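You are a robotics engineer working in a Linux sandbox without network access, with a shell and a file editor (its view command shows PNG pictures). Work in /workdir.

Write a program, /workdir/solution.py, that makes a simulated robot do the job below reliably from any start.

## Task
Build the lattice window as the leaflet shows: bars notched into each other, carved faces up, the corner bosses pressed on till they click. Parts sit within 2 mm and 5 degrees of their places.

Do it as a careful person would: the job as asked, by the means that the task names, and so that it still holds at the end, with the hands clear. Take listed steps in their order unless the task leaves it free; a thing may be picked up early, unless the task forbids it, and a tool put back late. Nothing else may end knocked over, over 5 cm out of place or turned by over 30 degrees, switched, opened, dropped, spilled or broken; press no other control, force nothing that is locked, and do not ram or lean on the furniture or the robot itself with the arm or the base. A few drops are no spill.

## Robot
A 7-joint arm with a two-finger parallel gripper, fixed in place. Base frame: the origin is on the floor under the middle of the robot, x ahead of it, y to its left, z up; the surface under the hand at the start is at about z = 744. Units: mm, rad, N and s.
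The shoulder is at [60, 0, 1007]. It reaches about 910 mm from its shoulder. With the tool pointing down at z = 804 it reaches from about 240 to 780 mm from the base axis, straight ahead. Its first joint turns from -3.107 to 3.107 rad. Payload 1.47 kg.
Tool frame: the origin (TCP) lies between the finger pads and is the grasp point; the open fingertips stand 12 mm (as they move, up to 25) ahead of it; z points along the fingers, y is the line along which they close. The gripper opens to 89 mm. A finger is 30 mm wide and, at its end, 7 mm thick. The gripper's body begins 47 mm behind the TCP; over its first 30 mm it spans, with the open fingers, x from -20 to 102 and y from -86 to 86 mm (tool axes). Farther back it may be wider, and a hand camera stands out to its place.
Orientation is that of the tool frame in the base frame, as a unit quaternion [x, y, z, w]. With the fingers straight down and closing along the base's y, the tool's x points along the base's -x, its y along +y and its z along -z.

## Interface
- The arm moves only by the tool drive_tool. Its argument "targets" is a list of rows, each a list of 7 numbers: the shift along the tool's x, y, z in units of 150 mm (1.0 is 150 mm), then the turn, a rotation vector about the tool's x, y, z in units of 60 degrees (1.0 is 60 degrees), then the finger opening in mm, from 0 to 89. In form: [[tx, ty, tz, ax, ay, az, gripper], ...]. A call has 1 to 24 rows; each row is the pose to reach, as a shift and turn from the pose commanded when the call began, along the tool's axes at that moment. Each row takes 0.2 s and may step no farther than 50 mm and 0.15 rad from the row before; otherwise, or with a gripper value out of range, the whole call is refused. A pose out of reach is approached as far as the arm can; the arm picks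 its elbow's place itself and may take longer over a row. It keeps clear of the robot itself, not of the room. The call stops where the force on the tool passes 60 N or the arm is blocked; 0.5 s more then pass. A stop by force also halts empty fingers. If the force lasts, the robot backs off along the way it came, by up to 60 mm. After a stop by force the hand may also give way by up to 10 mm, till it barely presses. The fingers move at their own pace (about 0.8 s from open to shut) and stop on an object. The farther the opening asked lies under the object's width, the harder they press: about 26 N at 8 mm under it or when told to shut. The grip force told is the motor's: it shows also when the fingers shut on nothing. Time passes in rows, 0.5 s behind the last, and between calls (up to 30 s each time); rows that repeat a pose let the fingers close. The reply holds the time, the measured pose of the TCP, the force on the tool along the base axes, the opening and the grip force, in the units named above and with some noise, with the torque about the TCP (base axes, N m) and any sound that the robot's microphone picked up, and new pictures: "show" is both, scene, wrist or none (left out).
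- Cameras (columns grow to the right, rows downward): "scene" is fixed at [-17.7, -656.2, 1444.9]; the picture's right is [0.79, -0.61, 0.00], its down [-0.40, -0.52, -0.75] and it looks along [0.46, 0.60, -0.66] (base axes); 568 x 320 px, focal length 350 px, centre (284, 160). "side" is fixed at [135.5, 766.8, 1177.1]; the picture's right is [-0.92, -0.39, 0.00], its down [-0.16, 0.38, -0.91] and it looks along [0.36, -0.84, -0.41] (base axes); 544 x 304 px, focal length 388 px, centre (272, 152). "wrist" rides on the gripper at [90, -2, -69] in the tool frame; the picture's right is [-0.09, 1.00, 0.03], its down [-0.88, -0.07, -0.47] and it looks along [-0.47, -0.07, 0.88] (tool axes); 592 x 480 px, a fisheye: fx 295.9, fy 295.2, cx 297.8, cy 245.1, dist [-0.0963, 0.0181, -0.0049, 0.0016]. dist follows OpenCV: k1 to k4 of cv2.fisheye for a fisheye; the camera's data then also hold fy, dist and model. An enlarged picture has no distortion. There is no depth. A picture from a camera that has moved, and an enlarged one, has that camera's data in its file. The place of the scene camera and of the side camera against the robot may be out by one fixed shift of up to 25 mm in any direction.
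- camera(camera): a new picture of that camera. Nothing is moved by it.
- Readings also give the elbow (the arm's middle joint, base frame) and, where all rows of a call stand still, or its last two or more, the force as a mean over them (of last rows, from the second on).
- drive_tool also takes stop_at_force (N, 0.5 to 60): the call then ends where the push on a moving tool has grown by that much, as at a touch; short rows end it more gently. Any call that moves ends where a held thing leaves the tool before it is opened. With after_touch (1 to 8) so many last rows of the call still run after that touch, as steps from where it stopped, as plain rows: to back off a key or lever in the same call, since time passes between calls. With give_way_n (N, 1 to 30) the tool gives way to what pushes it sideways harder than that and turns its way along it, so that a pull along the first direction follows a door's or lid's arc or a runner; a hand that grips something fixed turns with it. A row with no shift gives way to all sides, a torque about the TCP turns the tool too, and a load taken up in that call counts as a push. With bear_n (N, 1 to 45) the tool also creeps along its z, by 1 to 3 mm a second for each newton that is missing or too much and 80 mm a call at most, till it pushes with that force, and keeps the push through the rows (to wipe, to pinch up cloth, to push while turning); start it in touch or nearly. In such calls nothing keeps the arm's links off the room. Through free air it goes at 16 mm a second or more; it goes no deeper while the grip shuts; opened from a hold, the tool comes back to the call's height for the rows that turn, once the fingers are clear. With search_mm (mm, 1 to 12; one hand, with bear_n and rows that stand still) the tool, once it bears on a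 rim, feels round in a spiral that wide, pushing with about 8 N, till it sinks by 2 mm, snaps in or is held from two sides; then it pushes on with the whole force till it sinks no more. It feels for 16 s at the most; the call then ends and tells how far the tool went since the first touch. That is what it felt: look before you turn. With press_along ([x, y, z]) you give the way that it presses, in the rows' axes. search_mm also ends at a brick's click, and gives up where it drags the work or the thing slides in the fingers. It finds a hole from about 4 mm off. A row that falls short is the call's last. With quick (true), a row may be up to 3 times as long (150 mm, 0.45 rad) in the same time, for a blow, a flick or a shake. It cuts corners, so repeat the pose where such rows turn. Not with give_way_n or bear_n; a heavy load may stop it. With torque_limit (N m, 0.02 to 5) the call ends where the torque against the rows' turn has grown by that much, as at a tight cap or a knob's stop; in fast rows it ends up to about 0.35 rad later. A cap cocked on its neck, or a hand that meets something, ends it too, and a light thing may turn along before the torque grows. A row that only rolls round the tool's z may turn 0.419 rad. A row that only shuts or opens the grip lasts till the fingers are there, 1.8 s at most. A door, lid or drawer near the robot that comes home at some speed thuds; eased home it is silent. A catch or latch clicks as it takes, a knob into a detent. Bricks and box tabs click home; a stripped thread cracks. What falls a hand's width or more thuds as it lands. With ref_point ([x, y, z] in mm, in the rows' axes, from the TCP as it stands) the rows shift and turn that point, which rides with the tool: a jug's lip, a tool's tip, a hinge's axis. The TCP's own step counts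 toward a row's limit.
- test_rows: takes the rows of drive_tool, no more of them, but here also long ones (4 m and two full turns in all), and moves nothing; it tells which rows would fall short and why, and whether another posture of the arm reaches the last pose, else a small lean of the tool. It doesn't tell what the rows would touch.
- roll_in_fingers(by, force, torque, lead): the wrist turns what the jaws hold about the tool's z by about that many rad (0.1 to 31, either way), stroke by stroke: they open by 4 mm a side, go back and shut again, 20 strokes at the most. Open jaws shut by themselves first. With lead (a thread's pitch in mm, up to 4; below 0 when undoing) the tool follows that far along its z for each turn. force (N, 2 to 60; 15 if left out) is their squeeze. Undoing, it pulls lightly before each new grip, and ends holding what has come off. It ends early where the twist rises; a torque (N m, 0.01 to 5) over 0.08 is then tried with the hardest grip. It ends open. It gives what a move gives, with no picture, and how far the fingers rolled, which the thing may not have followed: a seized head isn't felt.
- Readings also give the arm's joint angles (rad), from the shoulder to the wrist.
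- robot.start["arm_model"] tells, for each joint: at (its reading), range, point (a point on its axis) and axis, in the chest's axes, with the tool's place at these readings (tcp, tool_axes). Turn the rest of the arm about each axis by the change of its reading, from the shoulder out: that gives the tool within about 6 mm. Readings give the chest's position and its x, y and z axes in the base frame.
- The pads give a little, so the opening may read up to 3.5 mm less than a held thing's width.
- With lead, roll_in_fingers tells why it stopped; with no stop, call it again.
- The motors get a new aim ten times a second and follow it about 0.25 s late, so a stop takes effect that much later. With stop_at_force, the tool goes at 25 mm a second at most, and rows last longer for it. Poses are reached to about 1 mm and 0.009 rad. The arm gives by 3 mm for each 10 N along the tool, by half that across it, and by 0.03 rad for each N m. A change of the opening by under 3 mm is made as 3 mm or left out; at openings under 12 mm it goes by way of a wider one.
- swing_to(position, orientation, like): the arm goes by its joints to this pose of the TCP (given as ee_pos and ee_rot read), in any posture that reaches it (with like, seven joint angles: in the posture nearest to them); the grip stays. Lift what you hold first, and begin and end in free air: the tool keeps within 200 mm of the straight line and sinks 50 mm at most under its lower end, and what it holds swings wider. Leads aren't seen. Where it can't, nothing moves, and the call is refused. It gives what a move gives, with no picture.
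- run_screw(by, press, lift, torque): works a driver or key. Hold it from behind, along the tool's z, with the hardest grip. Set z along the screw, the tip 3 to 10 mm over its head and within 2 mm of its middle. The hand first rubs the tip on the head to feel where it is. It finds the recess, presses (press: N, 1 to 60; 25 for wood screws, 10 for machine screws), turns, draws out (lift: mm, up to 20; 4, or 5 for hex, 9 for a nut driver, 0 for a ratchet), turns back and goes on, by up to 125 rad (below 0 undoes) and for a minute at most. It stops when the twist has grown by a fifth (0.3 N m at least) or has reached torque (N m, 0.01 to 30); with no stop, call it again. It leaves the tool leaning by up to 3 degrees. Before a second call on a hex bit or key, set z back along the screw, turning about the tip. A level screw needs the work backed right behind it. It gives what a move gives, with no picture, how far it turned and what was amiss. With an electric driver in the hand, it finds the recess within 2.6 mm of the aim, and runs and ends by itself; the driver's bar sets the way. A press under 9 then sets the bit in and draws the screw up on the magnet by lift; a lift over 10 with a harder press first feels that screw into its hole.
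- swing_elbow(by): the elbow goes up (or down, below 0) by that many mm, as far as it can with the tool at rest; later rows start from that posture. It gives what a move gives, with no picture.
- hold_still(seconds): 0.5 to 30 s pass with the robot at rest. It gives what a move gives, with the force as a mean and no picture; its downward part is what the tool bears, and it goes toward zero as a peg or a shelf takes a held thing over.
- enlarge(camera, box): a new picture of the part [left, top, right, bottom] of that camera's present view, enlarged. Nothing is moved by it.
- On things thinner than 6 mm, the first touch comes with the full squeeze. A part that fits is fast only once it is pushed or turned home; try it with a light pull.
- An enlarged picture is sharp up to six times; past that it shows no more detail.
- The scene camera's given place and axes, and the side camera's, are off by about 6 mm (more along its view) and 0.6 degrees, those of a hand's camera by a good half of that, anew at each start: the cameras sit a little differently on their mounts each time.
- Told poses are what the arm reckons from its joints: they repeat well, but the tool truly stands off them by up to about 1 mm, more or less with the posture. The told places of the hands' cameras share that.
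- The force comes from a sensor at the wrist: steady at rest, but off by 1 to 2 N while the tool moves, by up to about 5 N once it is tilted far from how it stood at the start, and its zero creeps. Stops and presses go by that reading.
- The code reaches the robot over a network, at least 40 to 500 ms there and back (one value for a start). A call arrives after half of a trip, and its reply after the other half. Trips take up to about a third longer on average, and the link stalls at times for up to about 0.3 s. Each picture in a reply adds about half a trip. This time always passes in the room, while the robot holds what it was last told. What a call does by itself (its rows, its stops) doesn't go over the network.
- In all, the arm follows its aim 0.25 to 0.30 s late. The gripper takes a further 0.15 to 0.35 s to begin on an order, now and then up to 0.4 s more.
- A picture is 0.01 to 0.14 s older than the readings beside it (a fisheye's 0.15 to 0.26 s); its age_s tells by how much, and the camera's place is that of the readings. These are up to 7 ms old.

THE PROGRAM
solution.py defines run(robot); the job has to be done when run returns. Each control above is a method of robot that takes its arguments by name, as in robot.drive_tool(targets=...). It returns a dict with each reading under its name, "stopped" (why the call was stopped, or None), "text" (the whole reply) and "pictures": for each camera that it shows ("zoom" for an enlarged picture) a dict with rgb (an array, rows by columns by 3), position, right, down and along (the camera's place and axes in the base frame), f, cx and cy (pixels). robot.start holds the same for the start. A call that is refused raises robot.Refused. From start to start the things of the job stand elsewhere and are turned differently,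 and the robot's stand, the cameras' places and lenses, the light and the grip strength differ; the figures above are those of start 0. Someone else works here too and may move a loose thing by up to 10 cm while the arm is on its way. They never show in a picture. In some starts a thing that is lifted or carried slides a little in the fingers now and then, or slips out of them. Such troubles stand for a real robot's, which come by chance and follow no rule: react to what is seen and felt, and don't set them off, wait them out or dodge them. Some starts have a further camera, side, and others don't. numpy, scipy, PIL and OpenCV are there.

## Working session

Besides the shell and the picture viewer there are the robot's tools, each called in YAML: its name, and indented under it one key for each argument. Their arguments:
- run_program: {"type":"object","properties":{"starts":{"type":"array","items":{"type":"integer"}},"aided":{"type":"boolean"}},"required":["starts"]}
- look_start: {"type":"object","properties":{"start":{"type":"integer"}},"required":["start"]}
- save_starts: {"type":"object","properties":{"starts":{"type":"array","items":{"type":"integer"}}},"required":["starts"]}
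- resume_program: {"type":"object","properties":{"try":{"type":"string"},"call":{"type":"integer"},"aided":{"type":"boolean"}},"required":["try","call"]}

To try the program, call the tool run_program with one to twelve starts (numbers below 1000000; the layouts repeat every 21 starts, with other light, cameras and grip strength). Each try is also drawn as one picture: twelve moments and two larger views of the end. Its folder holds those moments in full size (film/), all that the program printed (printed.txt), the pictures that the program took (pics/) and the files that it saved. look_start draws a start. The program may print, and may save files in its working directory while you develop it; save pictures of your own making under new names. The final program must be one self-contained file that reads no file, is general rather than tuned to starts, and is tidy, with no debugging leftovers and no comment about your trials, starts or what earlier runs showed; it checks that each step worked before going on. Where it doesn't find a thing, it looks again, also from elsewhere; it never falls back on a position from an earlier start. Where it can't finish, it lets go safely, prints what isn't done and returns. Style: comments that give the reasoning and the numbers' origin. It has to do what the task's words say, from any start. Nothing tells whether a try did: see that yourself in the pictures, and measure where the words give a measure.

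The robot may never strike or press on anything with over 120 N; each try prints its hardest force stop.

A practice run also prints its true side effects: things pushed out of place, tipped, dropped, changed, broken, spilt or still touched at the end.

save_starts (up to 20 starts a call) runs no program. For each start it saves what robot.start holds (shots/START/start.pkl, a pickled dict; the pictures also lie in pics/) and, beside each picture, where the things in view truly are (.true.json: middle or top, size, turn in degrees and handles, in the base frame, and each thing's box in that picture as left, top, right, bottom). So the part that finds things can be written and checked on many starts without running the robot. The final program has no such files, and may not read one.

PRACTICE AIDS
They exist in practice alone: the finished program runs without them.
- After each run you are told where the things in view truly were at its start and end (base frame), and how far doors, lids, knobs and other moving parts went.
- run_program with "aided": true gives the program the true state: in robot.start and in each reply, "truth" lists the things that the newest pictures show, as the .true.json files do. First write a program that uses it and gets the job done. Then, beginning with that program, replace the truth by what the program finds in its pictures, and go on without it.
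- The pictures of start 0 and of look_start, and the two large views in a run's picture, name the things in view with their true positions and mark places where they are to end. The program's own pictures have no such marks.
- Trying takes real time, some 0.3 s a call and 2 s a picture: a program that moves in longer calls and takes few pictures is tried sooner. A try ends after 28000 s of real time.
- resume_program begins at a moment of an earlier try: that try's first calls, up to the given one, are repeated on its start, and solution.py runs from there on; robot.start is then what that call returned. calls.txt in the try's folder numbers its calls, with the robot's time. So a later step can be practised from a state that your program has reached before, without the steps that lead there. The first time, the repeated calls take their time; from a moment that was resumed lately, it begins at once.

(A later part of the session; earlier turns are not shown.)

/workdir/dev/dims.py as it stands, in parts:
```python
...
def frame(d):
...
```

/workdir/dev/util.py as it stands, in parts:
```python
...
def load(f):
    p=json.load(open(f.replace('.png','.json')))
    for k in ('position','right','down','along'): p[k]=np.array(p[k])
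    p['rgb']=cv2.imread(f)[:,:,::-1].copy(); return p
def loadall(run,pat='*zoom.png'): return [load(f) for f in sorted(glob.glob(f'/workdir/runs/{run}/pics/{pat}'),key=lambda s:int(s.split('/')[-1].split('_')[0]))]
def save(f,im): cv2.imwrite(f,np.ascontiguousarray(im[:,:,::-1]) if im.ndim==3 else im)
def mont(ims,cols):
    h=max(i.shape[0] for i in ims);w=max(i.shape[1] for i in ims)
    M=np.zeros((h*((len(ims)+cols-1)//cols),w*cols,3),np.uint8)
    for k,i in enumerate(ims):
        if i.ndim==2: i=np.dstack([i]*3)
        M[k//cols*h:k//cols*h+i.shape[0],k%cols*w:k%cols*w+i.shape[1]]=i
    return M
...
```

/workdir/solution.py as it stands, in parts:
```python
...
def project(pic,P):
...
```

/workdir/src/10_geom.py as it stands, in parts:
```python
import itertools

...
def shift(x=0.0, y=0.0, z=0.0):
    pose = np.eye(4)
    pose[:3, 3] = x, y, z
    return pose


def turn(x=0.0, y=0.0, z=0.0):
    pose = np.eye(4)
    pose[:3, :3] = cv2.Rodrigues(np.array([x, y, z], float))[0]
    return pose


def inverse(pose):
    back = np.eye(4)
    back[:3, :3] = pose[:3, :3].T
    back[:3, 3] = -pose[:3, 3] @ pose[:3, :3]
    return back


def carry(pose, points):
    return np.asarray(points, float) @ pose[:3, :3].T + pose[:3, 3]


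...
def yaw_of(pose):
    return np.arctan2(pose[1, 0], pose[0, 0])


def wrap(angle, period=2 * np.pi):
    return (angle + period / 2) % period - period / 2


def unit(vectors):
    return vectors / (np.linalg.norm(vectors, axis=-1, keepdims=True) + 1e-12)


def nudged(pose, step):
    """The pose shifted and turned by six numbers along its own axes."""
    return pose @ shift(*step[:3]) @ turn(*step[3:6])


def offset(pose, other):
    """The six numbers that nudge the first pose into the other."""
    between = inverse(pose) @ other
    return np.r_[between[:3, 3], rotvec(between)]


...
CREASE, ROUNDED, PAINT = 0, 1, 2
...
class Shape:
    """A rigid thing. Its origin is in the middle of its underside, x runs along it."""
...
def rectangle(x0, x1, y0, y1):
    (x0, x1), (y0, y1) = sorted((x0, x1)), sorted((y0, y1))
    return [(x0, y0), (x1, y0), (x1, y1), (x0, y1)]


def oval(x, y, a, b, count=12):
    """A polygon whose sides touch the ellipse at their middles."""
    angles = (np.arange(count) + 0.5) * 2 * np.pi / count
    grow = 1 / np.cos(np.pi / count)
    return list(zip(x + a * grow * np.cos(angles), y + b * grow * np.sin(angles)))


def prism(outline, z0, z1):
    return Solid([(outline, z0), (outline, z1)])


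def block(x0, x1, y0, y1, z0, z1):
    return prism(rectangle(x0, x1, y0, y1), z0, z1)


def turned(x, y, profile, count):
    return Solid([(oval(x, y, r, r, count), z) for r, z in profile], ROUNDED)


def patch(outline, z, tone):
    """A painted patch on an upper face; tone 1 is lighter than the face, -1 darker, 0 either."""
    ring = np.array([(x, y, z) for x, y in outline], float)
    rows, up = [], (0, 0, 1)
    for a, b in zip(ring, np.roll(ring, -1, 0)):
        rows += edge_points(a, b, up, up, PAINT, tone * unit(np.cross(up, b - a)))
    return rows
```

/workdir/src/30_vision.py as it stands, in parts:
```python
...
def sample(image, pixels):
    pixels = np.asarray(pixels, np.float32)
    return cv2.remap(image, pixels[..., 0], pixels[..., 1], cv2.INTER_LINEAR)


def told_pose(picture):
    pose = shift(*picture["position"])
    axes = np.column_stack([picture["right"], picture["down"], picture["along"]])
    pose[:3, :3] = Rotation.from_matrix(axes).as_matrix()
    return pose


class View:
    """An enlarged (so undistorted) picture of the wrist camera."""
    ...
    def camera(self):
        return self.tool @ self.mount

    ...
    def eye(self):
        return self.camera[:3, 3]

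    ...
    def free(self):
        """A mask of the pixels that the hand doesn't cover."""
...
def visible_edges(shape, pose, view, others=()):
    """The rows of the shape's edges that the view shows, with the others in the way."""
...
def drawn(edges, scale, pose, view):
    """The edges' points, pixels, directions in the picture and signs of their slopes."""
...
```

```bash
cd /workdir
cat > build.sh <<'EOF'
#!/bin/sh
cd /workdir; cat src/[0-9]*.py "$@" > solution.py; cat src/[0-9]*.py > dev/sol.py; python3 -m py_compile solution.py; rm -rf __pycache__
EOF
chmod +x build.sh
sed -i 's/^import itertools$/import functools\nimport itertools/' src/10_geom.py
cat > src/20_parts.py <<'EOF'


# ----------------------------------------------------------------------------
# The kit. Sizes are in mm, measured in rectified close-ups, for a kit whose
# mouldings are 200 long. The kit at hand is this one times a common scale,
# which is measured on its frame.
# ----------------------------------------------------------------------------

DARK, PALE, SIDE, CROSS = "dark bar", "pale bar", "side moulding", "cross moulding"
CREST, BOSS, FRAME = "crest", "boss", "frame"
SLOTS = (-48, -16, 16, 48)  # middles of the frame's slots and of the bars' notches
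SLOT_FLOOR, FRAME_TOP, MOULDING_TOP = 8, 24, 36
PIN, PIN_TOP = 88, 44  # the corner pins stand at (+-PIN, +-PIN)
PEG_X, PEG_Y, PEG_TOP = 16, 120, 34  # the crest's two pegs on the lintel
PAINT_RISE = 0.3  # the carving shows this far over its face


def carving(half_length, count, half_width, line, y, z, tone):
    """A carved band: two lines, and between them rings and diamonds by turns from both ends."""
    pitch, z, rows = 2 * half_length / count, z + PAINT_RISE, []
    for side in (-1, 1):
        middle = y + side * half_width
        rows += patch(rectangle(-half_length, half_length, middle - line / 2, middle + line / 2),
                      z, tone)
        for k in range(count // 2):
            x, a, b = side * (half_length - (k + 0.5) * pitch), 0.42 * pitch, 0.7 * half_width
            diamond = [(x + a, y), (x, y + b), (x - a, y), (x, y - b)]
            rows += patch(diamond if k % 2 else oval(x, y, 0.7 * a, 0.85 * b), z, tone)
    return rows


def teeth(half_length):
    """The stretches between the four notches, which are 11 wide."""
    ends = [-half_length] + [x + side for x in SLOTS for side in (-5.5, 5.5)] + [half_length]
    return list(zip(ends[::2], ends[1::2]))


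def frame_shape():
    """x runs along the lintel, y from the sill to the lintel."""
    inner, slot_end, outer, top = 75, 87.7, 104, FRAME_TOP
    solids = [prism([(-127.7, outer), (127.7, outer), (139.8, 137.9), (-139.8, 137.9)], 0, top),
              prism([(116, -outer), (-116, -outer), (-127.7, -123.9), (127.7, -123.9)], 0, top)]
    for s in (-1, 1):
        solids += [block(s * slot_end, s * outer, -slot_end, slot_end, 0, top),
                   block(-outer, outer, s * slot_end, s * outer, 0, top),
                   block(s * inner, s * slot_end, -inner, inner, 0, SLOT_FLOOR),
                   block(-slot_end, slot_end, s * inner, s * slot_end, 0, SLOT_FLOOR),
                   turned(s * PEG_X, PEG_Y, [(2.95, top), (2.95, PEG_TOP - 1), (2, PEG_TOP)], 16)]
        solids += [block(s * inner, s * slot_end, a, b, SLOT_FLOOR, top) for a, b in teeth(inner)]
        solids += [block(a, b, s * inner, s * slot_end, SLOT_FLOOR, top)
                   for a, b in teeth(slot_end)]
        solids += [turned(s * PIN, y, [(2.95, top), (2.95, PIN_TOP - 2.4), (1.8, PIN_TOP)], 16)
                   for y in (-PIN, PIN)]
    return Shape(solids, carving(125, 16, 6.38, 1.5, 121, top, 1)
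                 + carving(113, 14, 6.38, 1.5, -114, top, 1))


def crest_shape():
    """The tip points along y. The peacock has a body and a fan of eleven eyes."""
    half, z = [(28, -24), (28, -2.1), (22.1, 10.9)], 14 + PAINT_RISE
    paint = patch(oval(0, -12.6, 4.5, 7.65), z, 0)
    for angle in np.linspace(-1.42, 1.42, 11):
        paint += patch(oval(19.05 * np.sin(angle), 22.6 * np.cos(angle) - 11.46, 2.1, 2.1, 8), z, 0)
    return Shape([prism(half + [(0, 24)] + [(-x, y) for x, y in half[::-1]], 0, 14)], paint)


def kit_shapes():
    def holes(z):
        return patch(oval(-PIN, 0, 3.8, 3.8), z, -1) + patch(oval(PIN, 0, 3.8, 3.8), z, -1)

    return {
        FRAME: frame_shape(),
        DARK: Shape([block(-87, 87, -5, 5, 0, 8)]
                    + [block(a, b, -5, 5, 8, 16) for a, b in teeth(87)]),
        PALE: Shape([block(-87, 87, -5, 5, 8, 16)]
                    + [block(a, b, -5, 5, 0, 8) for a, b in teeth(87)],
                    carving(84, 20, 3.39, 0.9, 0, 16, -1)),
        SIDE: Shape([block(-100, 100, -12, 12, 0, 6), block(-75.5, 75.5, -12, 12, 6, 12)],
                    carving(73, 8, 7.66, 1.45, 0, 12, 1) + holes(6)),
        CROSS: Shape([block(-100, 100, -12, 12, 6, 12), block(-75.5, 75.5, -12, 12, 0, 6)],
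                     carving(73, 8, 7.66, 1.45, 0, 12, -1) + holes(12)),
        CREST: crest_shape(),
        BOSS: Shape([turned(0, 0, [(10.93, 0), (10.93, 9), (7.9, 13.1), (3.5, 15)], 32)]),
    }


def tip_reach(opening):
    """How far the fingertips stand ahead of the TCP.

    They swing on links; this arc was fitted to touches of the bench at seven openings.
    """
    return np.sqrt(53 ** 2 - ((opening - 19) / 2) ** 2) - 27.9


@functools.lru_cache(maxsize=None)
def hand_shape(opening):
    """Boxes round the fingers and the gripper's body, in the tool frame."""
    tip, half = tip_reach(opening), opening / 2
    solids = [block(-40, 40, -60, 60, -60, -47)]
    for s in (-1, 1):
        solids += [block(-16, 16, s * (half - 0.5), s * (half + 8), tip - 15, tip + 0.5),
                   block(-17, 17, s * (half - 0.5), s * (half + 15), tip - 45, tip - 15),
                   block(-20, 20, s * (half - 0.5), s * (half + 35), -47, tip - 45)]
    return Shape(solids)
EOF
cat > src/35_search.py <<'EOF'


# ----------------------------------------------------------------------------
# Finding shapes: edge directions are compared, since the wood of the bench
# may have the very colour of a part
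# ----------------------------------------------------------------------------

def direction_field(slope_u, slope_v, floor):
    """Per pixel: the edge's direction without its sign (2 values) and with it (2 values)."""
    uu, vv, uv = (slope_u ** 2).sum(2), (slope_v ** 2).sum(2), (slope_u * slope_v).sum(2)
    energy = uu + vv + floor ** 2
    root = np.sqrt(3 * energy)
    return np.dstack([(uu - vv) / energy, 2 * uv / energy,
                      slope_u.sum(2) / root, slope_v.sum(2) / root])


def direction_weights(across, sign, length):
    """What direction_field should hold at edge points, scaled so that a full match sums to 1."""
    u, v = across.T
    plain = sign == 0
    return np.column_stack([plain * (u * u - v * v), plain * 2 * u * v, sign * u, sign * v]) \
        * (length / length.sum())[:, None]


def steps_grid(*spans):
    """All nudges whose six numbers run over (reach, step); None holds one at zero."""
    axes = [[0.0] if span is None else np.arange(-span[0], span[0] + span[1] / 2, span[1])
            for span in spans]
    return np.array(list(itertools.product(*axes)))


def best_nudges(shape, pose, view, steps, slack, others=(), count=4):
    """The few distinct nudged poses that match best; `slack` (mm) is the grid's fineness."""
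    edges = visible_edges(shape, pose, view, others)
    if len(edges) < 6:
        return [pose]
    edges = edges[::len(edges) // 400 + 1]
    _, _, _, across, sign = drawn(edges, shape.scale, pose, view)
    weights = direction_weights(across, sign, edges[:, 15])
    field = direction_field(view.slope_u, view.slope_v, 1.5 * view.grain + 0.02 * view.light)
    field = cv2.GaussianBlur(field * view.free()[..., None], (0, 0),
                             0.4 * slack * view.f / np.linalg.norm(pose[:3, 3] - view.eye))
    scores = []
    for some in np.array_split(steps, len(steps) // 500 + 1):
        turns = Rotation.from_rotvec(some[:, 3:]).as_matrix()
        points = edges[:, :3] * shape.scale @ turns.transpose(0, 2, 1) + some[:, None, :3]
        scores.append((sample(field, view.project(carry(pose, points))) * weights).sum((1, 2)))
    scores, best = np.concatenate(scores), []
    levers = np.r_[1, 1, 1, [shape.size.max() / 2] * 3]
    for _ in range(count):
        step = steps[scores.argmax()]
        best.append(nudged(pose, step))
        scores[np.abs((steps - step) * levers).max(1) < 1.6 * slack] = -1
    return best


def plan_points(low, high, cell, z):
    x, y = np.meshgrid(np.arange(low[0], high[0], cell), np.arange(low[1], high[1], cell))
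    return np.dstack([x, y, np.full_like(x, z)])


def plan_field(views, points, cell):
    """The direction field of a level plane, each cell taken from the steepest view of it."""
    field = np.zeros(points.shape[:2] + (4,), np.float32)
    steepest = np.zeros(points.shape[:2])
    for view in views:
        pixels = view.project(points)
        shrink = cell * view.f / (view.eye[2] - points[0, 0, 2])
        plan = sample(cv2.GaussianBlur(view.rgb.astype(np.float32), (0, 0), 0.45 * shrink), pixels)
        shown = cv2.erode(sample(view.free(), pixels), np.ones((5, 5))) > 0.99
        steep = unit(view.eye - points)[..., 2] * shown
        slopes = [cv2.Scharr(plan, -1, k, 1 - k, scale=1 / 32) for k in (1, 0)]
        better = steep > steepest
        field[better] = direction_field(*slopes, 2 * view.grain + 0.03 * plan.mean(2))[better]
        steepest[better] = steep[better]
    return field


def plan_outline(shape, rest):
    """The uppermost edges from straight above: places, normals, signs of slope, lengths."""
    edges = shape.edges
    points = carry(rest, edges[:, :3] * shape.scale)
    along, bright = edges[:, 3:6] @ rest[:3, :3].T, edges[:, 12:15] @ rest[:3, :3].T
    facing = np.column_stack([edges[:, k:k + 3] @ rest[2, :3] for k in (6, 9)])
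    flat = edges[:, 16] != ROUNDED
    keep = (facing.max(1) > 0.01) & (np.abs(along[:, 2]) < 0.5) & (flat | (facing.min(1) <= 0.01))
    if flat.any():
        keep &= flat & (points[:, 2] > points[flat, 2].max() - 7 * shape.scale)
    across = unit(along[keep, 1::-1] * (1, -1))
    sign = np.sign((bright[keep, :2] * across).sum(1).round(6))
    return points[keep, :2], across, sign, edges[keep, 15]


def plan_matches(field, points, cell, shape, rest, period, count):
    """The best matches of a resting shape in a plan field, as (score, x, y, yaw)."""
    places, across, sign, length = plan_outline(shape, rest)
    radius = np.linalg.norm(places, axis=1).max()
    half = int(radius / cell) + 4
    padded = cv2.copyMakeBorder(cv2.GaussianBlur(field, (0, 0), 0.5), half, half, half, half,
                                cv2.BORDER_CONSTANT)
    scores = np.full(field.shape[:2], -1, np.float32)
    yaws = np.zeros_like(scores)
    for yaw in np.linspace(0, period, int(period * radius / (2 * cell)) + 1, endpoint=False):
        spin = turn(z=yaw)[:2, :2].T
        cells = np.rint(places @ spin / cell).astype(int) + half
        template = np.zeros((2 * half + 1, 2 * half + 1, 4), np.float32)
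        np.add.at(template, (cells[:, 1], cells[:, 0]),
                  direction_weights(across @ spin, sign, length))
        score = cv2.matchTemplate(padded, template, cv2.TM_CCORR)
        yaws[score > scores] = yaw
        scores = np.maximum(scores, score)
    matches, size = [], np.ptp(places, axis=0)
    for _ in range(count):
        at = np.unravel_index(scores.argmax(), scores.shape)
        matches.append((float(scores[at]), *points[at][:2], float(yaws[at])))
        local = np.abs((points[..., :2] - points[at][:2]) @ turn(z=yaws[at])[:2, :2])
        scores[(local < 0.55 * size).all(2)] = -1
    return matches
EOF
cat > src/40_arm.py <<'EOF'


# ----------------------------------------------------------------------------
# The arm
# ----------------------------------------------------------------------------

FULL_OPEN = 89.0
FINGERS_DOWN = turn(x=np.pi)  # with the tool's x, the camera's side, along the base's x
ROW_UNITS = np.r_[[150.0] * 3, [np.pi / 3] * 3]
MAX_ROWS = 24


class Setback(Exception):
    """A step didn't work out; the text says what was seen or felt."""


def hand_pose(x, y, z, yaw, lean=(0.0, 0.0)):
    """Fingers down and the camera toward `yaw`, then leant by a level rotation vector."""
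    return shift(x, y, z) @ turn(*lean) @ turn(z=yaw) @ FINGERS_DOWN


def lean_of(up):
    """The level rotation vector that takes the vertical into this direction."""
    return unit(np.array([-up[1], up[0]])) * np.arccos(np.clip(up[2], -1, 1))


def at_height(pose, z):
    return shift(z=z - pose[2, 3]) @ pose


class Arm:
    def __init__(self, robot):
        self.robot = robot
        self.sounds = []
        self.read(robot.start)
        self.aim = self.pose.copy()  # the commanded pose, from which rows count
        self.grip = FULL_OPEN
        self.at_rest = True
        model = robot.start["arm_model"]
        joints = np.array(model["point"], float)
        self.shoulder = joints[0] + robot.start["chest position"]
        self.span = np.linalg.norm(joints[3] - joints[0]) + np.linalg.norm(joints[5] - joints[3])
        hand = np.array(model["tcp"]) - joints[5]
        self.hand_length = abs(hand @ model["axis"][6])
        self.hand_offset = np.sqrt(hand @ hand - self.hand_length ** 2)
        self.lens = robot.camera(camera="wrist")["pictures"]["wrist"]
        self.told_mount = inverse(self.pose) @ told_pose(self.lens)
        self.mount = self.told_mount  # until it has been calibrated

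    def read(self, reply):
        self.pose = shift(*reply["ee_pos"])
        self.pose[:3, :3] = Rotation.from_quat(reply["ee_rot"]).as_matrix()
        self.force = np.array(reply["wrist_force"], float)
        self.moment = np.array(reply["moment"], float)
        self.opening = reply["opening"]
        self.joints = np.array(reply["joint angles"], float)
        self.reply = reply
        return reply["stopped"]

    def bearing(self, point):
        return np.arctan2(point[1] - self.shoulder[1], point[0] - self.shoulder[0])

    def polar(self, pose):
        """Radius and bearing from the shoulder, height, the wrist's twist, and the lean."""
        bearing, lean = self.bearing(pose[:3, 3]), lean_of(-pose[:3, 2])
        twist = wrap(yaw_of(turn(*-lean) @ pose) - bearing)
        return np.r_[np.linalg.norm((pose[:3, 3] - self.shoulder)[:2]), bearing, pose[2, 3],
                     twist, lean]

    def from_polar(self, radius, bearing, z, twist, *lean):
        x, y = self.shoulder[:2] + radius * np.array([np.cos(bearing), np.sin(bearing)])
        return hand_pose(x, y, z, bearing + twist, lean)

    def spare_reach(self, pose):
        """How much farther (mm) the wrist could stretch than this pose needs."""
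        wrist = pose[:3, 3] - self.hand_length * pose[:3, 2] - self.shoulder
        outward = unit(wrist - (wrist @ pose[:3, 2]) * pose[:3, 2])
        return self.span - np.linalg.norm(wrist - self.hand_offset * outward)

    def drive(self, poses, **options):
        """One row for each pose. Returns why the arm was stopped, or None."""
        self.at_rest = False
        for first in range(0, len(poses), MAX_ROWS):
            some = poses[first:first + MAX_ROWS]
            rows = [[*map(float, offset(self.aim, pose) / ROW_UNITS), float(self.grip)]
                    for pose in some]
            stopped = self.read(self.robot.drive_tool(targets=rows, **options))
            miss = offset(some[-1], self.pose)
            if stopped or "bear_n" in options:
                self.aim = self.pose.copy()
                return stopped
            # In free air the arm stands at its aim, so the readings keep the reckoning true.
            self.aim = nudged(some[-1], miss * (0.2 if np.linalg.norm(self.force) < 2 else 0))
        return None

    def line(self, start, goal, pace):
        """Poses along a straight way, `pace` mm apart at most."""
        way = offset(start, goal)
        count = int(max(np.linalg.norm(way[:3]) / pace, np.linalg.norm(way[3:]) / 0.13)) + 1
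        return [nudged(start, way * (k + 1) / count) for k in range(count)]

    def arc(self, start, goal, pace):
        """Poses round the shoulder, the wrist turning the way that avoids its end stop."""
        begin, end = self.polar(start), self.polar(goal)
        begin[3] = wrap(begin[3] + self.joints[6]) - self.joints[6]  # the last joint is -twist
        way = end - begin
        length = np.linalg.norm([way[0], way[1] * max(begin[0], end[0]), way[2]])
        angle = max(abs(way[1] + way[3]), abs(way[3])) + np.linalg.norm(way[4:])
        count = int(max(length / pace, angle / 0.13)) + 1
        return [self.from_polar(*(begin + way * (k + 1) / count)) for k in range(count)]

    def move(self, goal, pace=25.0, **options):
        return self.drive(self.line(self.aim, goal, pace), **options)

    def travel(self, goal, height):
        """Goes up to `height` at least, across, and down to the goal."""
        rise = at_height(self.aim, max(self.aim[2, 3], height))
        over = at_height(goal, max(goal[2, 3], height))
        return self.drive(self.line(self.aim, rise, 25) + self.arc(rise, over, 40)
                          + self.line(over, goal, 25))

    def set_grip(self, opening):
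        self.grip = float(np.clip(opening, 0, FULL_OPEN))
        return self.drive([self.aim] * 3)

    def rest(self):
        """Lets the arm settle, so that a picture, which is older, agrees with the readings."""
        if not self.at_rest:
            self.read(self.robot.hold_still(seconds=0.5))
            self.at_rest = True

    def fisheye_pixels(self, flat):
        """Where directions (x / z, y / z in the camera's axes) fall in the plain picture."""
        lens = self.lens
        angle = np.arctan(np.linalg.norm(flat, axis=-1, keepdims=True))
        bent = angle * np.polyval([*lens["dist"][::-1], 1], angle ** 2)
        return (lens["cx"], lens["cy"]) + unit(flat) * bent * (lens["f"], lens["fy"])

    def view(self, points):
        """An enlarged picture that takes in these points, as far as the lens allows."""
        self.rest()
        local = carry(inverse(self.pose @ self.mount), points)
        flat = np.clip(local[:, :2] / np.maximum(local[:, 2:], 1), -1.05, 1.05)
        middle, half = (flat.min(0) + flat.max(0)) / 2, max(np.ptp(flat, axis=0).max() / 2, 0.17)
        # A box is filled up to a square, so a flat one through the middle is enough.
        (left, v0), (right, v1) = self.fisheye_pixels(middle + [(-half, 0), (half, 0)])
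        rows, columns = self.lens["rgb"].shape[:2]
        row = np.clip((v0 + v1) / 2, 13, rows - 13)
        box = [int(v) for v in (max(left, 0), row - 12, min(right + 1, columns), row + 12)]
        picture = self.robot.enlarge(camera="wrist", box=box)["pictures"]["zoom"]
        return View(picture, told_pose(picture) @ inverse(self.told_mount), self.mount,
                    self.opening)
EOF
cat > dev/tail_survey.py <<'EOF'

def ring(p,r): return np.array(p)+[(r*np.cos(a),r*np.sin(a),0) for a in np.arange(12)*np.pi/6]
def run(robot):
    import pickle
    np.set_printoptions(precision=2,suppress=True,linewidth=200)
    arm=Arm(robot); out=[]
    side=-np.sign(arm.joints[6])
    spots=[(430,b) for b in (0.99,0.33,-0.33,-0.99)]+[(640,b) for b in (-0.99,-0.6,-0.2,0.2,0.6,0.99)]
    for r,b in spots:
        b*=side
        pose=arm.from_polar(r,b,1100,0,*(0.4*np.array([np.sin(b),-np.cos(b)])))
        s=arm.travel(pose,1100)
        v=arm.view(carry(arm.pose@arm.mount,[(-66,-85,100),(66,47,100)]))
        if s: print(s)
    print(arm.joints)
EOF
./build.sh dev/tail_survey.py
```

```text
(no output)
```

run_program:
  starts: [0,13,8,15]

```text
start 0: the program ran to its end; ended at 41 s after 32 calls; force stops 0; side effects: none; picture: runs/006_start0/film.png
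truly, at the start (base frame, mm): dark lattice bar middle [369.0, 274.0, 752.0], turned -107.0 degrees; pale lattice bar middle [432.0, 257.0, 752.0], turned 87.0 degrees; dark lattice bar middle [556.0, 108.0, 752.0], turned 8.0 degrees; pale lattice bar middle [507.0, 264.0, 752.0], turned -88.0 degrees; dark lattice bar middle [551.0, 304.0, 752.0], turned 88.0 degrees; pale lattice bar middle [474.0, 234.0, 752.0], turned -86.0 degrees; dark lattice bar middle [745.0, 235.0, 752.0], turned -43.0 degrees; pale lattice bar middle [661.0, 228.0, 752.0], turned -73.0 degrees; side moulding middle [331.0, -368.0, 750.0], turned 84.0 degrees; cross moulding middle [388.0, -378.0, 750.0], turned -103.0 degrees; side moulding middle [464.0, -333.0, 750.0], turned -101.0 degrees; cross moulding middle [504.0, -371.0, 750.0], turned -99.0 degrees; peacock crest middle [566.0, -452.0, 751.0], turned -179.0 degrees; corner boss middle [524.0, -507.0, 752.0], turned 175.0 degrees; corner boss middle [687.0, -31.0, 752.0], turned 81.0 degrees; corner boss middle [612.0, -311.0, 752.0], turned -23.0 degrees
truly, at the end (base frame, mm): dark lattice bar middle [369.0, 274.0, 752.0], turned -107.0 degrees; pale lattice bar middle [432.0, 257.0, 752.0], turned 87.0 degrees; dark lattice bar middle [556.0, 108.0, 752.0], turned 8.0 degrees; pale lattice bar middle [507.0, 264.0, 752.0], turned -88.0 degrees; dark lattice bar middle [551.0, 304.0, 752.0], turned 88.0 degrees; pale lattice bar middle [474.0, 234.0, 752.0], turned -86.0 degrees; dark lattice bar middle [745.0, 235.0, 752.0], turned -43.0 degrees; pale lattice bar middle [661.0, 228.0, 752.0], turned -73.0 degrees; side moulding middle [331.0, -368.0, 750.0], turned 84.0 degrees; cross moulding middle [388.0, -378.0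, 750.0], turned -103.0 degrees; side moulding middle [464.0, -333.0, 750.0], turned -101.0 degrees; cross moulding middle [504.0, -371.0, 750.0], turned -99.0 degrees; peacock crest middle [566.0, -452.0, 751.0], turned -179.0 degrees; corner boss middle [524.0, -507.0, 752.0], turned 175.0 degrees; corner boss middle [687.0, -31.0, 752.0], turned 81.0 degrees; corner boss middle [612.0, -311.0, 752.0], turned -23.0 degrees
[ 0.26  0.36  0.91  1.48 -0.37  1.04  0.22]

start 13: the program ran to its end; ended at 53 s after 32 calls; force stops 0; side effects: none; picture: runs/006_start13/film.png
truly, at the start (base frame, mm): dark lattice bar middle [430.0, 330.0, 750.0], turned 81.0 degrees; pale lattice bar middle [467.0, 258.0, 750.0], turned -106.0 degrees; dark lattice bar middle [512.0, 254.0, 750.0], turned -102.0 degrees; pale lattice bar middle [521.0, -382.0, 750.0], turned 85.0 degrees; dark lattice bar middle [463.0, -404.0, 750.0], turned -102.0 degrees; pale lattice bar middle [632.0, 218.0, 750.0], turned -83.0 degrees; dark lattice bar middle [679.0, 211.0, 750.0], turned -94.0 degrees; pale lattice bar middle [585.0, 286.0, 750.0], turned 93.0 degrees; side moulding middle [362.0, -335.0, 747.0], turned -107.0 degrees; cross moulding middle [435.0, -331.0, 747.0], turned -99.0 degrees; side moulding middle [754.0, 170.0, 747.0], turned -113.0 degrees; cross moulding middle [896.0, 216.0, 747.0], turned -155.0 degrees; peacock crest middle [672.0, -424.0, 749.0], turned 76.0 degrees; corner boss middle [729.0, -453.0, 749.0], turned 65.0 degrees; corner boss middle [672.0, -490.0, 749.0], turned 80.0 degrees; corner boss middle [691.0, -134.0, 749.0], turned 19.0 degrees
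truly, at the end (base frame, mm): dark lattice bar middle [430.0, 330.0, 750.0], turned 81.0 degrees; pale lattice bar middle [467.0, 258.0, 750.0], turned -106.0 degrees; dark lattice bar middle [512.0, 254.0, 750.0], turned -102.0 degrees; pale lattice bar middle [521.0, -382.0, 750.0], turned 85.0 degrees; dark lattice bar middle [463.0, -404.0, 750.0], turned -102.0 degrees; pale lattice bar middle [632.0, 218.0, 750.0], turned -83.0 degrees; dark lattice bar middle [679.0, 211.0, 750.0], turned -94.0 degrees; pale lattice bar middle [585.0, 286.0, 750.0], turned 93.0 degrees; side moulding middle [362.0, -335.0, 747.0], turned -107.0 degrees; cross moulding middle [435.0, -331.0, 747.0], turned -99.0 degrees; side moulding middle [754.0, 170.0, 747.0], turned -113.0 degrees; cross moulding middle [896.0, 216.0, 747.0], turned -155.0 degrees; peacock crest middle [672.0, -424.0, 749.0], turned 76.0 degrees; corner boss middle [729.0, -453.0, 749.0], turned 65.0 degrees; corner boss middle [672.0, -490.0, 749.0], turned 80.0 degrees; corner boss middle [691.0, -134.0, 749.0], turned 19.0 degrees
[-0.84  0.25 -0.17  1.49  0.06  1.   -0.04]

start 8: the program ran to its end; ended at 50 s after 32 calls; force stops 0; side effects: none; picture: runs/006_start8/film.png
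truly, at the start (base frame, mm): dark lattice bar middle [365.0, 403.0, 755.0], turned 92.0 degrees; pale lattice bar middle [569.0, -191.0, 755.0], turned -78.0 degrees; dark lattice bar middle [721.0, 282.0, 755.0], turned -95.0 degrees; pale lattice bar middle [516.0, -205.0, 755.0], turned -72.0 degrees; dark lattice bar middle [629.0, -168.0, 755.0], turned 100.0 degrees; pale lattice bar middle [611.0, 373.0, 755.0], turned -86.0 degrees; dark lattice bar middle [643.0, 378.0, 755.0], turned -89.0 degrees; pale lattice bar middle [426.0, 349.0, 755.0], turned 100.0 degrees; side moulding middle [531.0, 421.0, 753.0], turned -83.0 degrees; cross moulding middle [440.0, -206.0, 753.0], turned 99.0 degrees; side moulding middle [485.0, 374.0, 753.0], turned 92.0 degrees; cross moulding middle [773.0, 423.0, 753.0], turned -94.0 degrees; peacock crest middle [775.0, -249.0, 754.0], turned -72.0 degrees; corner boss middle [717.0, 147.0, 755.0], turned -6.0 degrees; corner boss middle [682.0, -305.0, 755.0], turned -70.0 degrees; corner boss middle [768.0, 27.0, 755.0], turned 99.0 degrees
truly, at the end (base frame, mm): dark lattice bar middle [365.0, 403.0, 755.0], turned 92.0 degrees; pale lattice bar middle [569.0, -191.0, 755.0], turned -78.0 degrees; dark lattice bar middle [721.0, 282.0, 755.0], turned -95.0 degrees; pale lattice bar middle [516.0, -205.0, 755.0], turned -72.0 degrees; dark lattice bar middle [629.0, -168.0, 755.0], turned 100.0 degrees; pale lattice bar middle [611.0, 373.0, 755.0], turned -86.0 degrees; dark lattice bar middle [643.0, 378.0, 755.0], turned -89.0 degrees; pale lattice bar middle [426.0, 349.0, 755.0], turned 100.0 degrees; side moulding middle [531.0, 421.0, 753.0], turned -83.0 degrees; cross moulding middle [440.0, -206.0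, 753.0], turned 99.0 degrees; side moulding middle [485.0, 374.0, 753.0], turned 92.0 degrees; cross moulding middle [773.0, 423.0, 753.0], turned -94.0 degrees; peacock crest middle [775.0, -249.0, 754.0], turned -72.0 degrees; corner boss middle [717.0, 147.0, 755.0], turned -6.0 degrees; corner boss middle [682.0, -305.0, 755.0], turned -70.0 degrees; corner boss middle [768.0, 27.0, 755.0], turned 99.0 degrees
[-3.05 -0.8   1.56  1.42  0.99  1.32 -0.5 ]

start 15: the program ran to its end; ended at 51 s after 31 calls; force stops 0; side effects: none; picture: runs/006_start15/film.png
truly, at the start (base frame, mm): dark lattice bar middle [695.0, 138.0, 749.0], turned -102.0 degrees; pale lattice bar middle [641.0, -1.0, 749.0], turned -5.0 degrees; dark lattice bar middle [542.0, 122.0, 749.0], turned 80.0 degrees; pale lattice bar middle [511.0, 121.0, 749.0], turned 81.0 degrees; dark lattice bar middle [842.0, 97.0, 749.0], turned -23.0 degrees; pale lattice bar middle [625.0, 156.0, 749.0], turned -101.0 degrees; dark lattice bar middle [467.0, -441.0, 749.0], turned 93.0 degrees; pale lattice bar middle [575.0, 117.0, 749.0], turned -97.0 degrees; side moulding middle [326.0, -434.0, 747.0], turned -104.0 degrees; cross moulding middle [434.0, 243.0, 747.0], turned 96.0 degrees; side moulding middle [405.0, -440.0, 747.0], turned 88.0 degrees; cross moulding middle [614.0, -572.0, 747.0], turned -176.0 degrees; peacock crest middle [662.0, -507.0, 748.0], turned 5.0 degrees; corner boss middle [597.0, -357.0, 748.0], turned 147.0 degrees; corner boss middle [736.0, -71.0, 748.0], turned 156.0 degrees; corner boss middle [681.0, -338.0, 748.0], turned -105.0 degrees
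truly, at the end (base frame, mm): dark lattice bar middle [695.0, 138.0, 749.0], turned -102.0 degrees; pale lattice bar middle [641.0, -1.0, 749.0], turned -5.0 degrees; dark lattice bar middle [542.0, 122.0, 749.0], turned 80.0 degrees; pale lattice bar middle [511.0, 121.0, 749.0], turned 81.0 degrees; dark lattice bar middle [842.0, 97.0, 749.0], turned -23.0 degrees; pale lattice bar middle [625.0, 156.0, 749.0], turned -101.0 degrees; dark lattice bar middle [467.0, -441.0, 749.0], turned 93.0 degrees; pale lattice bar middle [575.0, 117.0, 749.0], turned -97.0 degrees; side moulding middle [326.0, -434.0, 747.0], turned -104.0 degrees; cross moulding middle [434.0, 243.0, 747.0], turned 96.0 degrees; side moulding middle [405.0, -440.0, 747.0], turned 88.0 degrees; cross moulding middle [614.0, -572.0, 747.0], turned -176.0 degrees; peacock crest middle [662.0, -507.0, 748.0], turned 5.0 degrees; corner boss middle [597.0, -357.0, 748.0], turned 147.0 degrees; corner boss middle [736.0, -71.0, 748.0], turned 156.0 degrees; corner boss middle [681.0, -338.0, 748.0], turned -105.0 degrees
[-0.74  0.26 -0.29  1.49  0.1   1.01 -0.06]
```

```bash
cd /workdir/dev; cat > off.py <<'EOF'
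import os; os.environ['OMP_NUM_THREADS']=os.environ['OPENBLAS_NUM_THREADS']='1'
import sys,pickle,glob,json,time
from util import save,mont,loadall,load
from sol import *
np.set_printoptions(precision=2,suppress=True,linewidth=200)
def truth(s):
    th={}
    for f in glob.glob(f'/workdir/shots/{s}/pics/*.true.json'):
        for t in json.load(open(f))['things']: th[(t['name'],tuple(t['centre']))]=t
    return list(th.values())
def run_views(run):
    st=pickle.load(open(f"/workdir/shots/{run.split('start')[1]}/start.pkl",'rb')); T=shift(*st['ee_pos']); T[:3,:3]=Rotation.from_quat(st['ee_rot']).as_matrix()
    M=inverse(T)@told_pose(st['pictures']['wrist'])
    return [View(v,told_pose(v)@inverse(M),M,89) for v in loadall(run)]
def mosaic(views,z,low=(150,-750),high=(1050,700),cell=1.):
    P=plan_points(low,high,cell,z); im=np.zeros(P.shape,np.uint8); best=np.zeros(P.shape[:2])
    for v in views:
        u=v.project(P); st=unit(v.eye-P)[...,2]*(sample(v.free(),u)>.99); b=st>best; im[b]=sample(v.rgb,u)[b]; best[b]=st[b]
    return im
def overlay(v,items,k=1.):
    im=cv2.resize(v.rgb,None,fx=k,fy=k,interpolation=cv2.INTER_CUBIC)
    for i,(S,p) in enumerate(items):
        e=visible_edges(S,p,v,items[:i]+items[i+1:]); u=(v.project(carry(p,e[:,:3]*S.scale))+.5)*k
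        im[u[:,1].astype(int),u[:,0].astype(int)]=(0,255,255) if i else (0,255,0)
    return im
EOF
rm ../pics/a.png; python3 -c "
from off import *
R=[os.path.basename(r) for r in sorted(glob.glob('../runs/*'))[-4:]]; print(R)
save('../pics/a.png',mont([mosaic(run_views(r),truth(r.split('start')[1])[0]['foot_top_z'][1],cell=1.6).transpose(1,0,2)[::-1,::-1] for r in R],2))"
```

```text
['006_start0', '006_start13', '006_start15', '006_start8']
```

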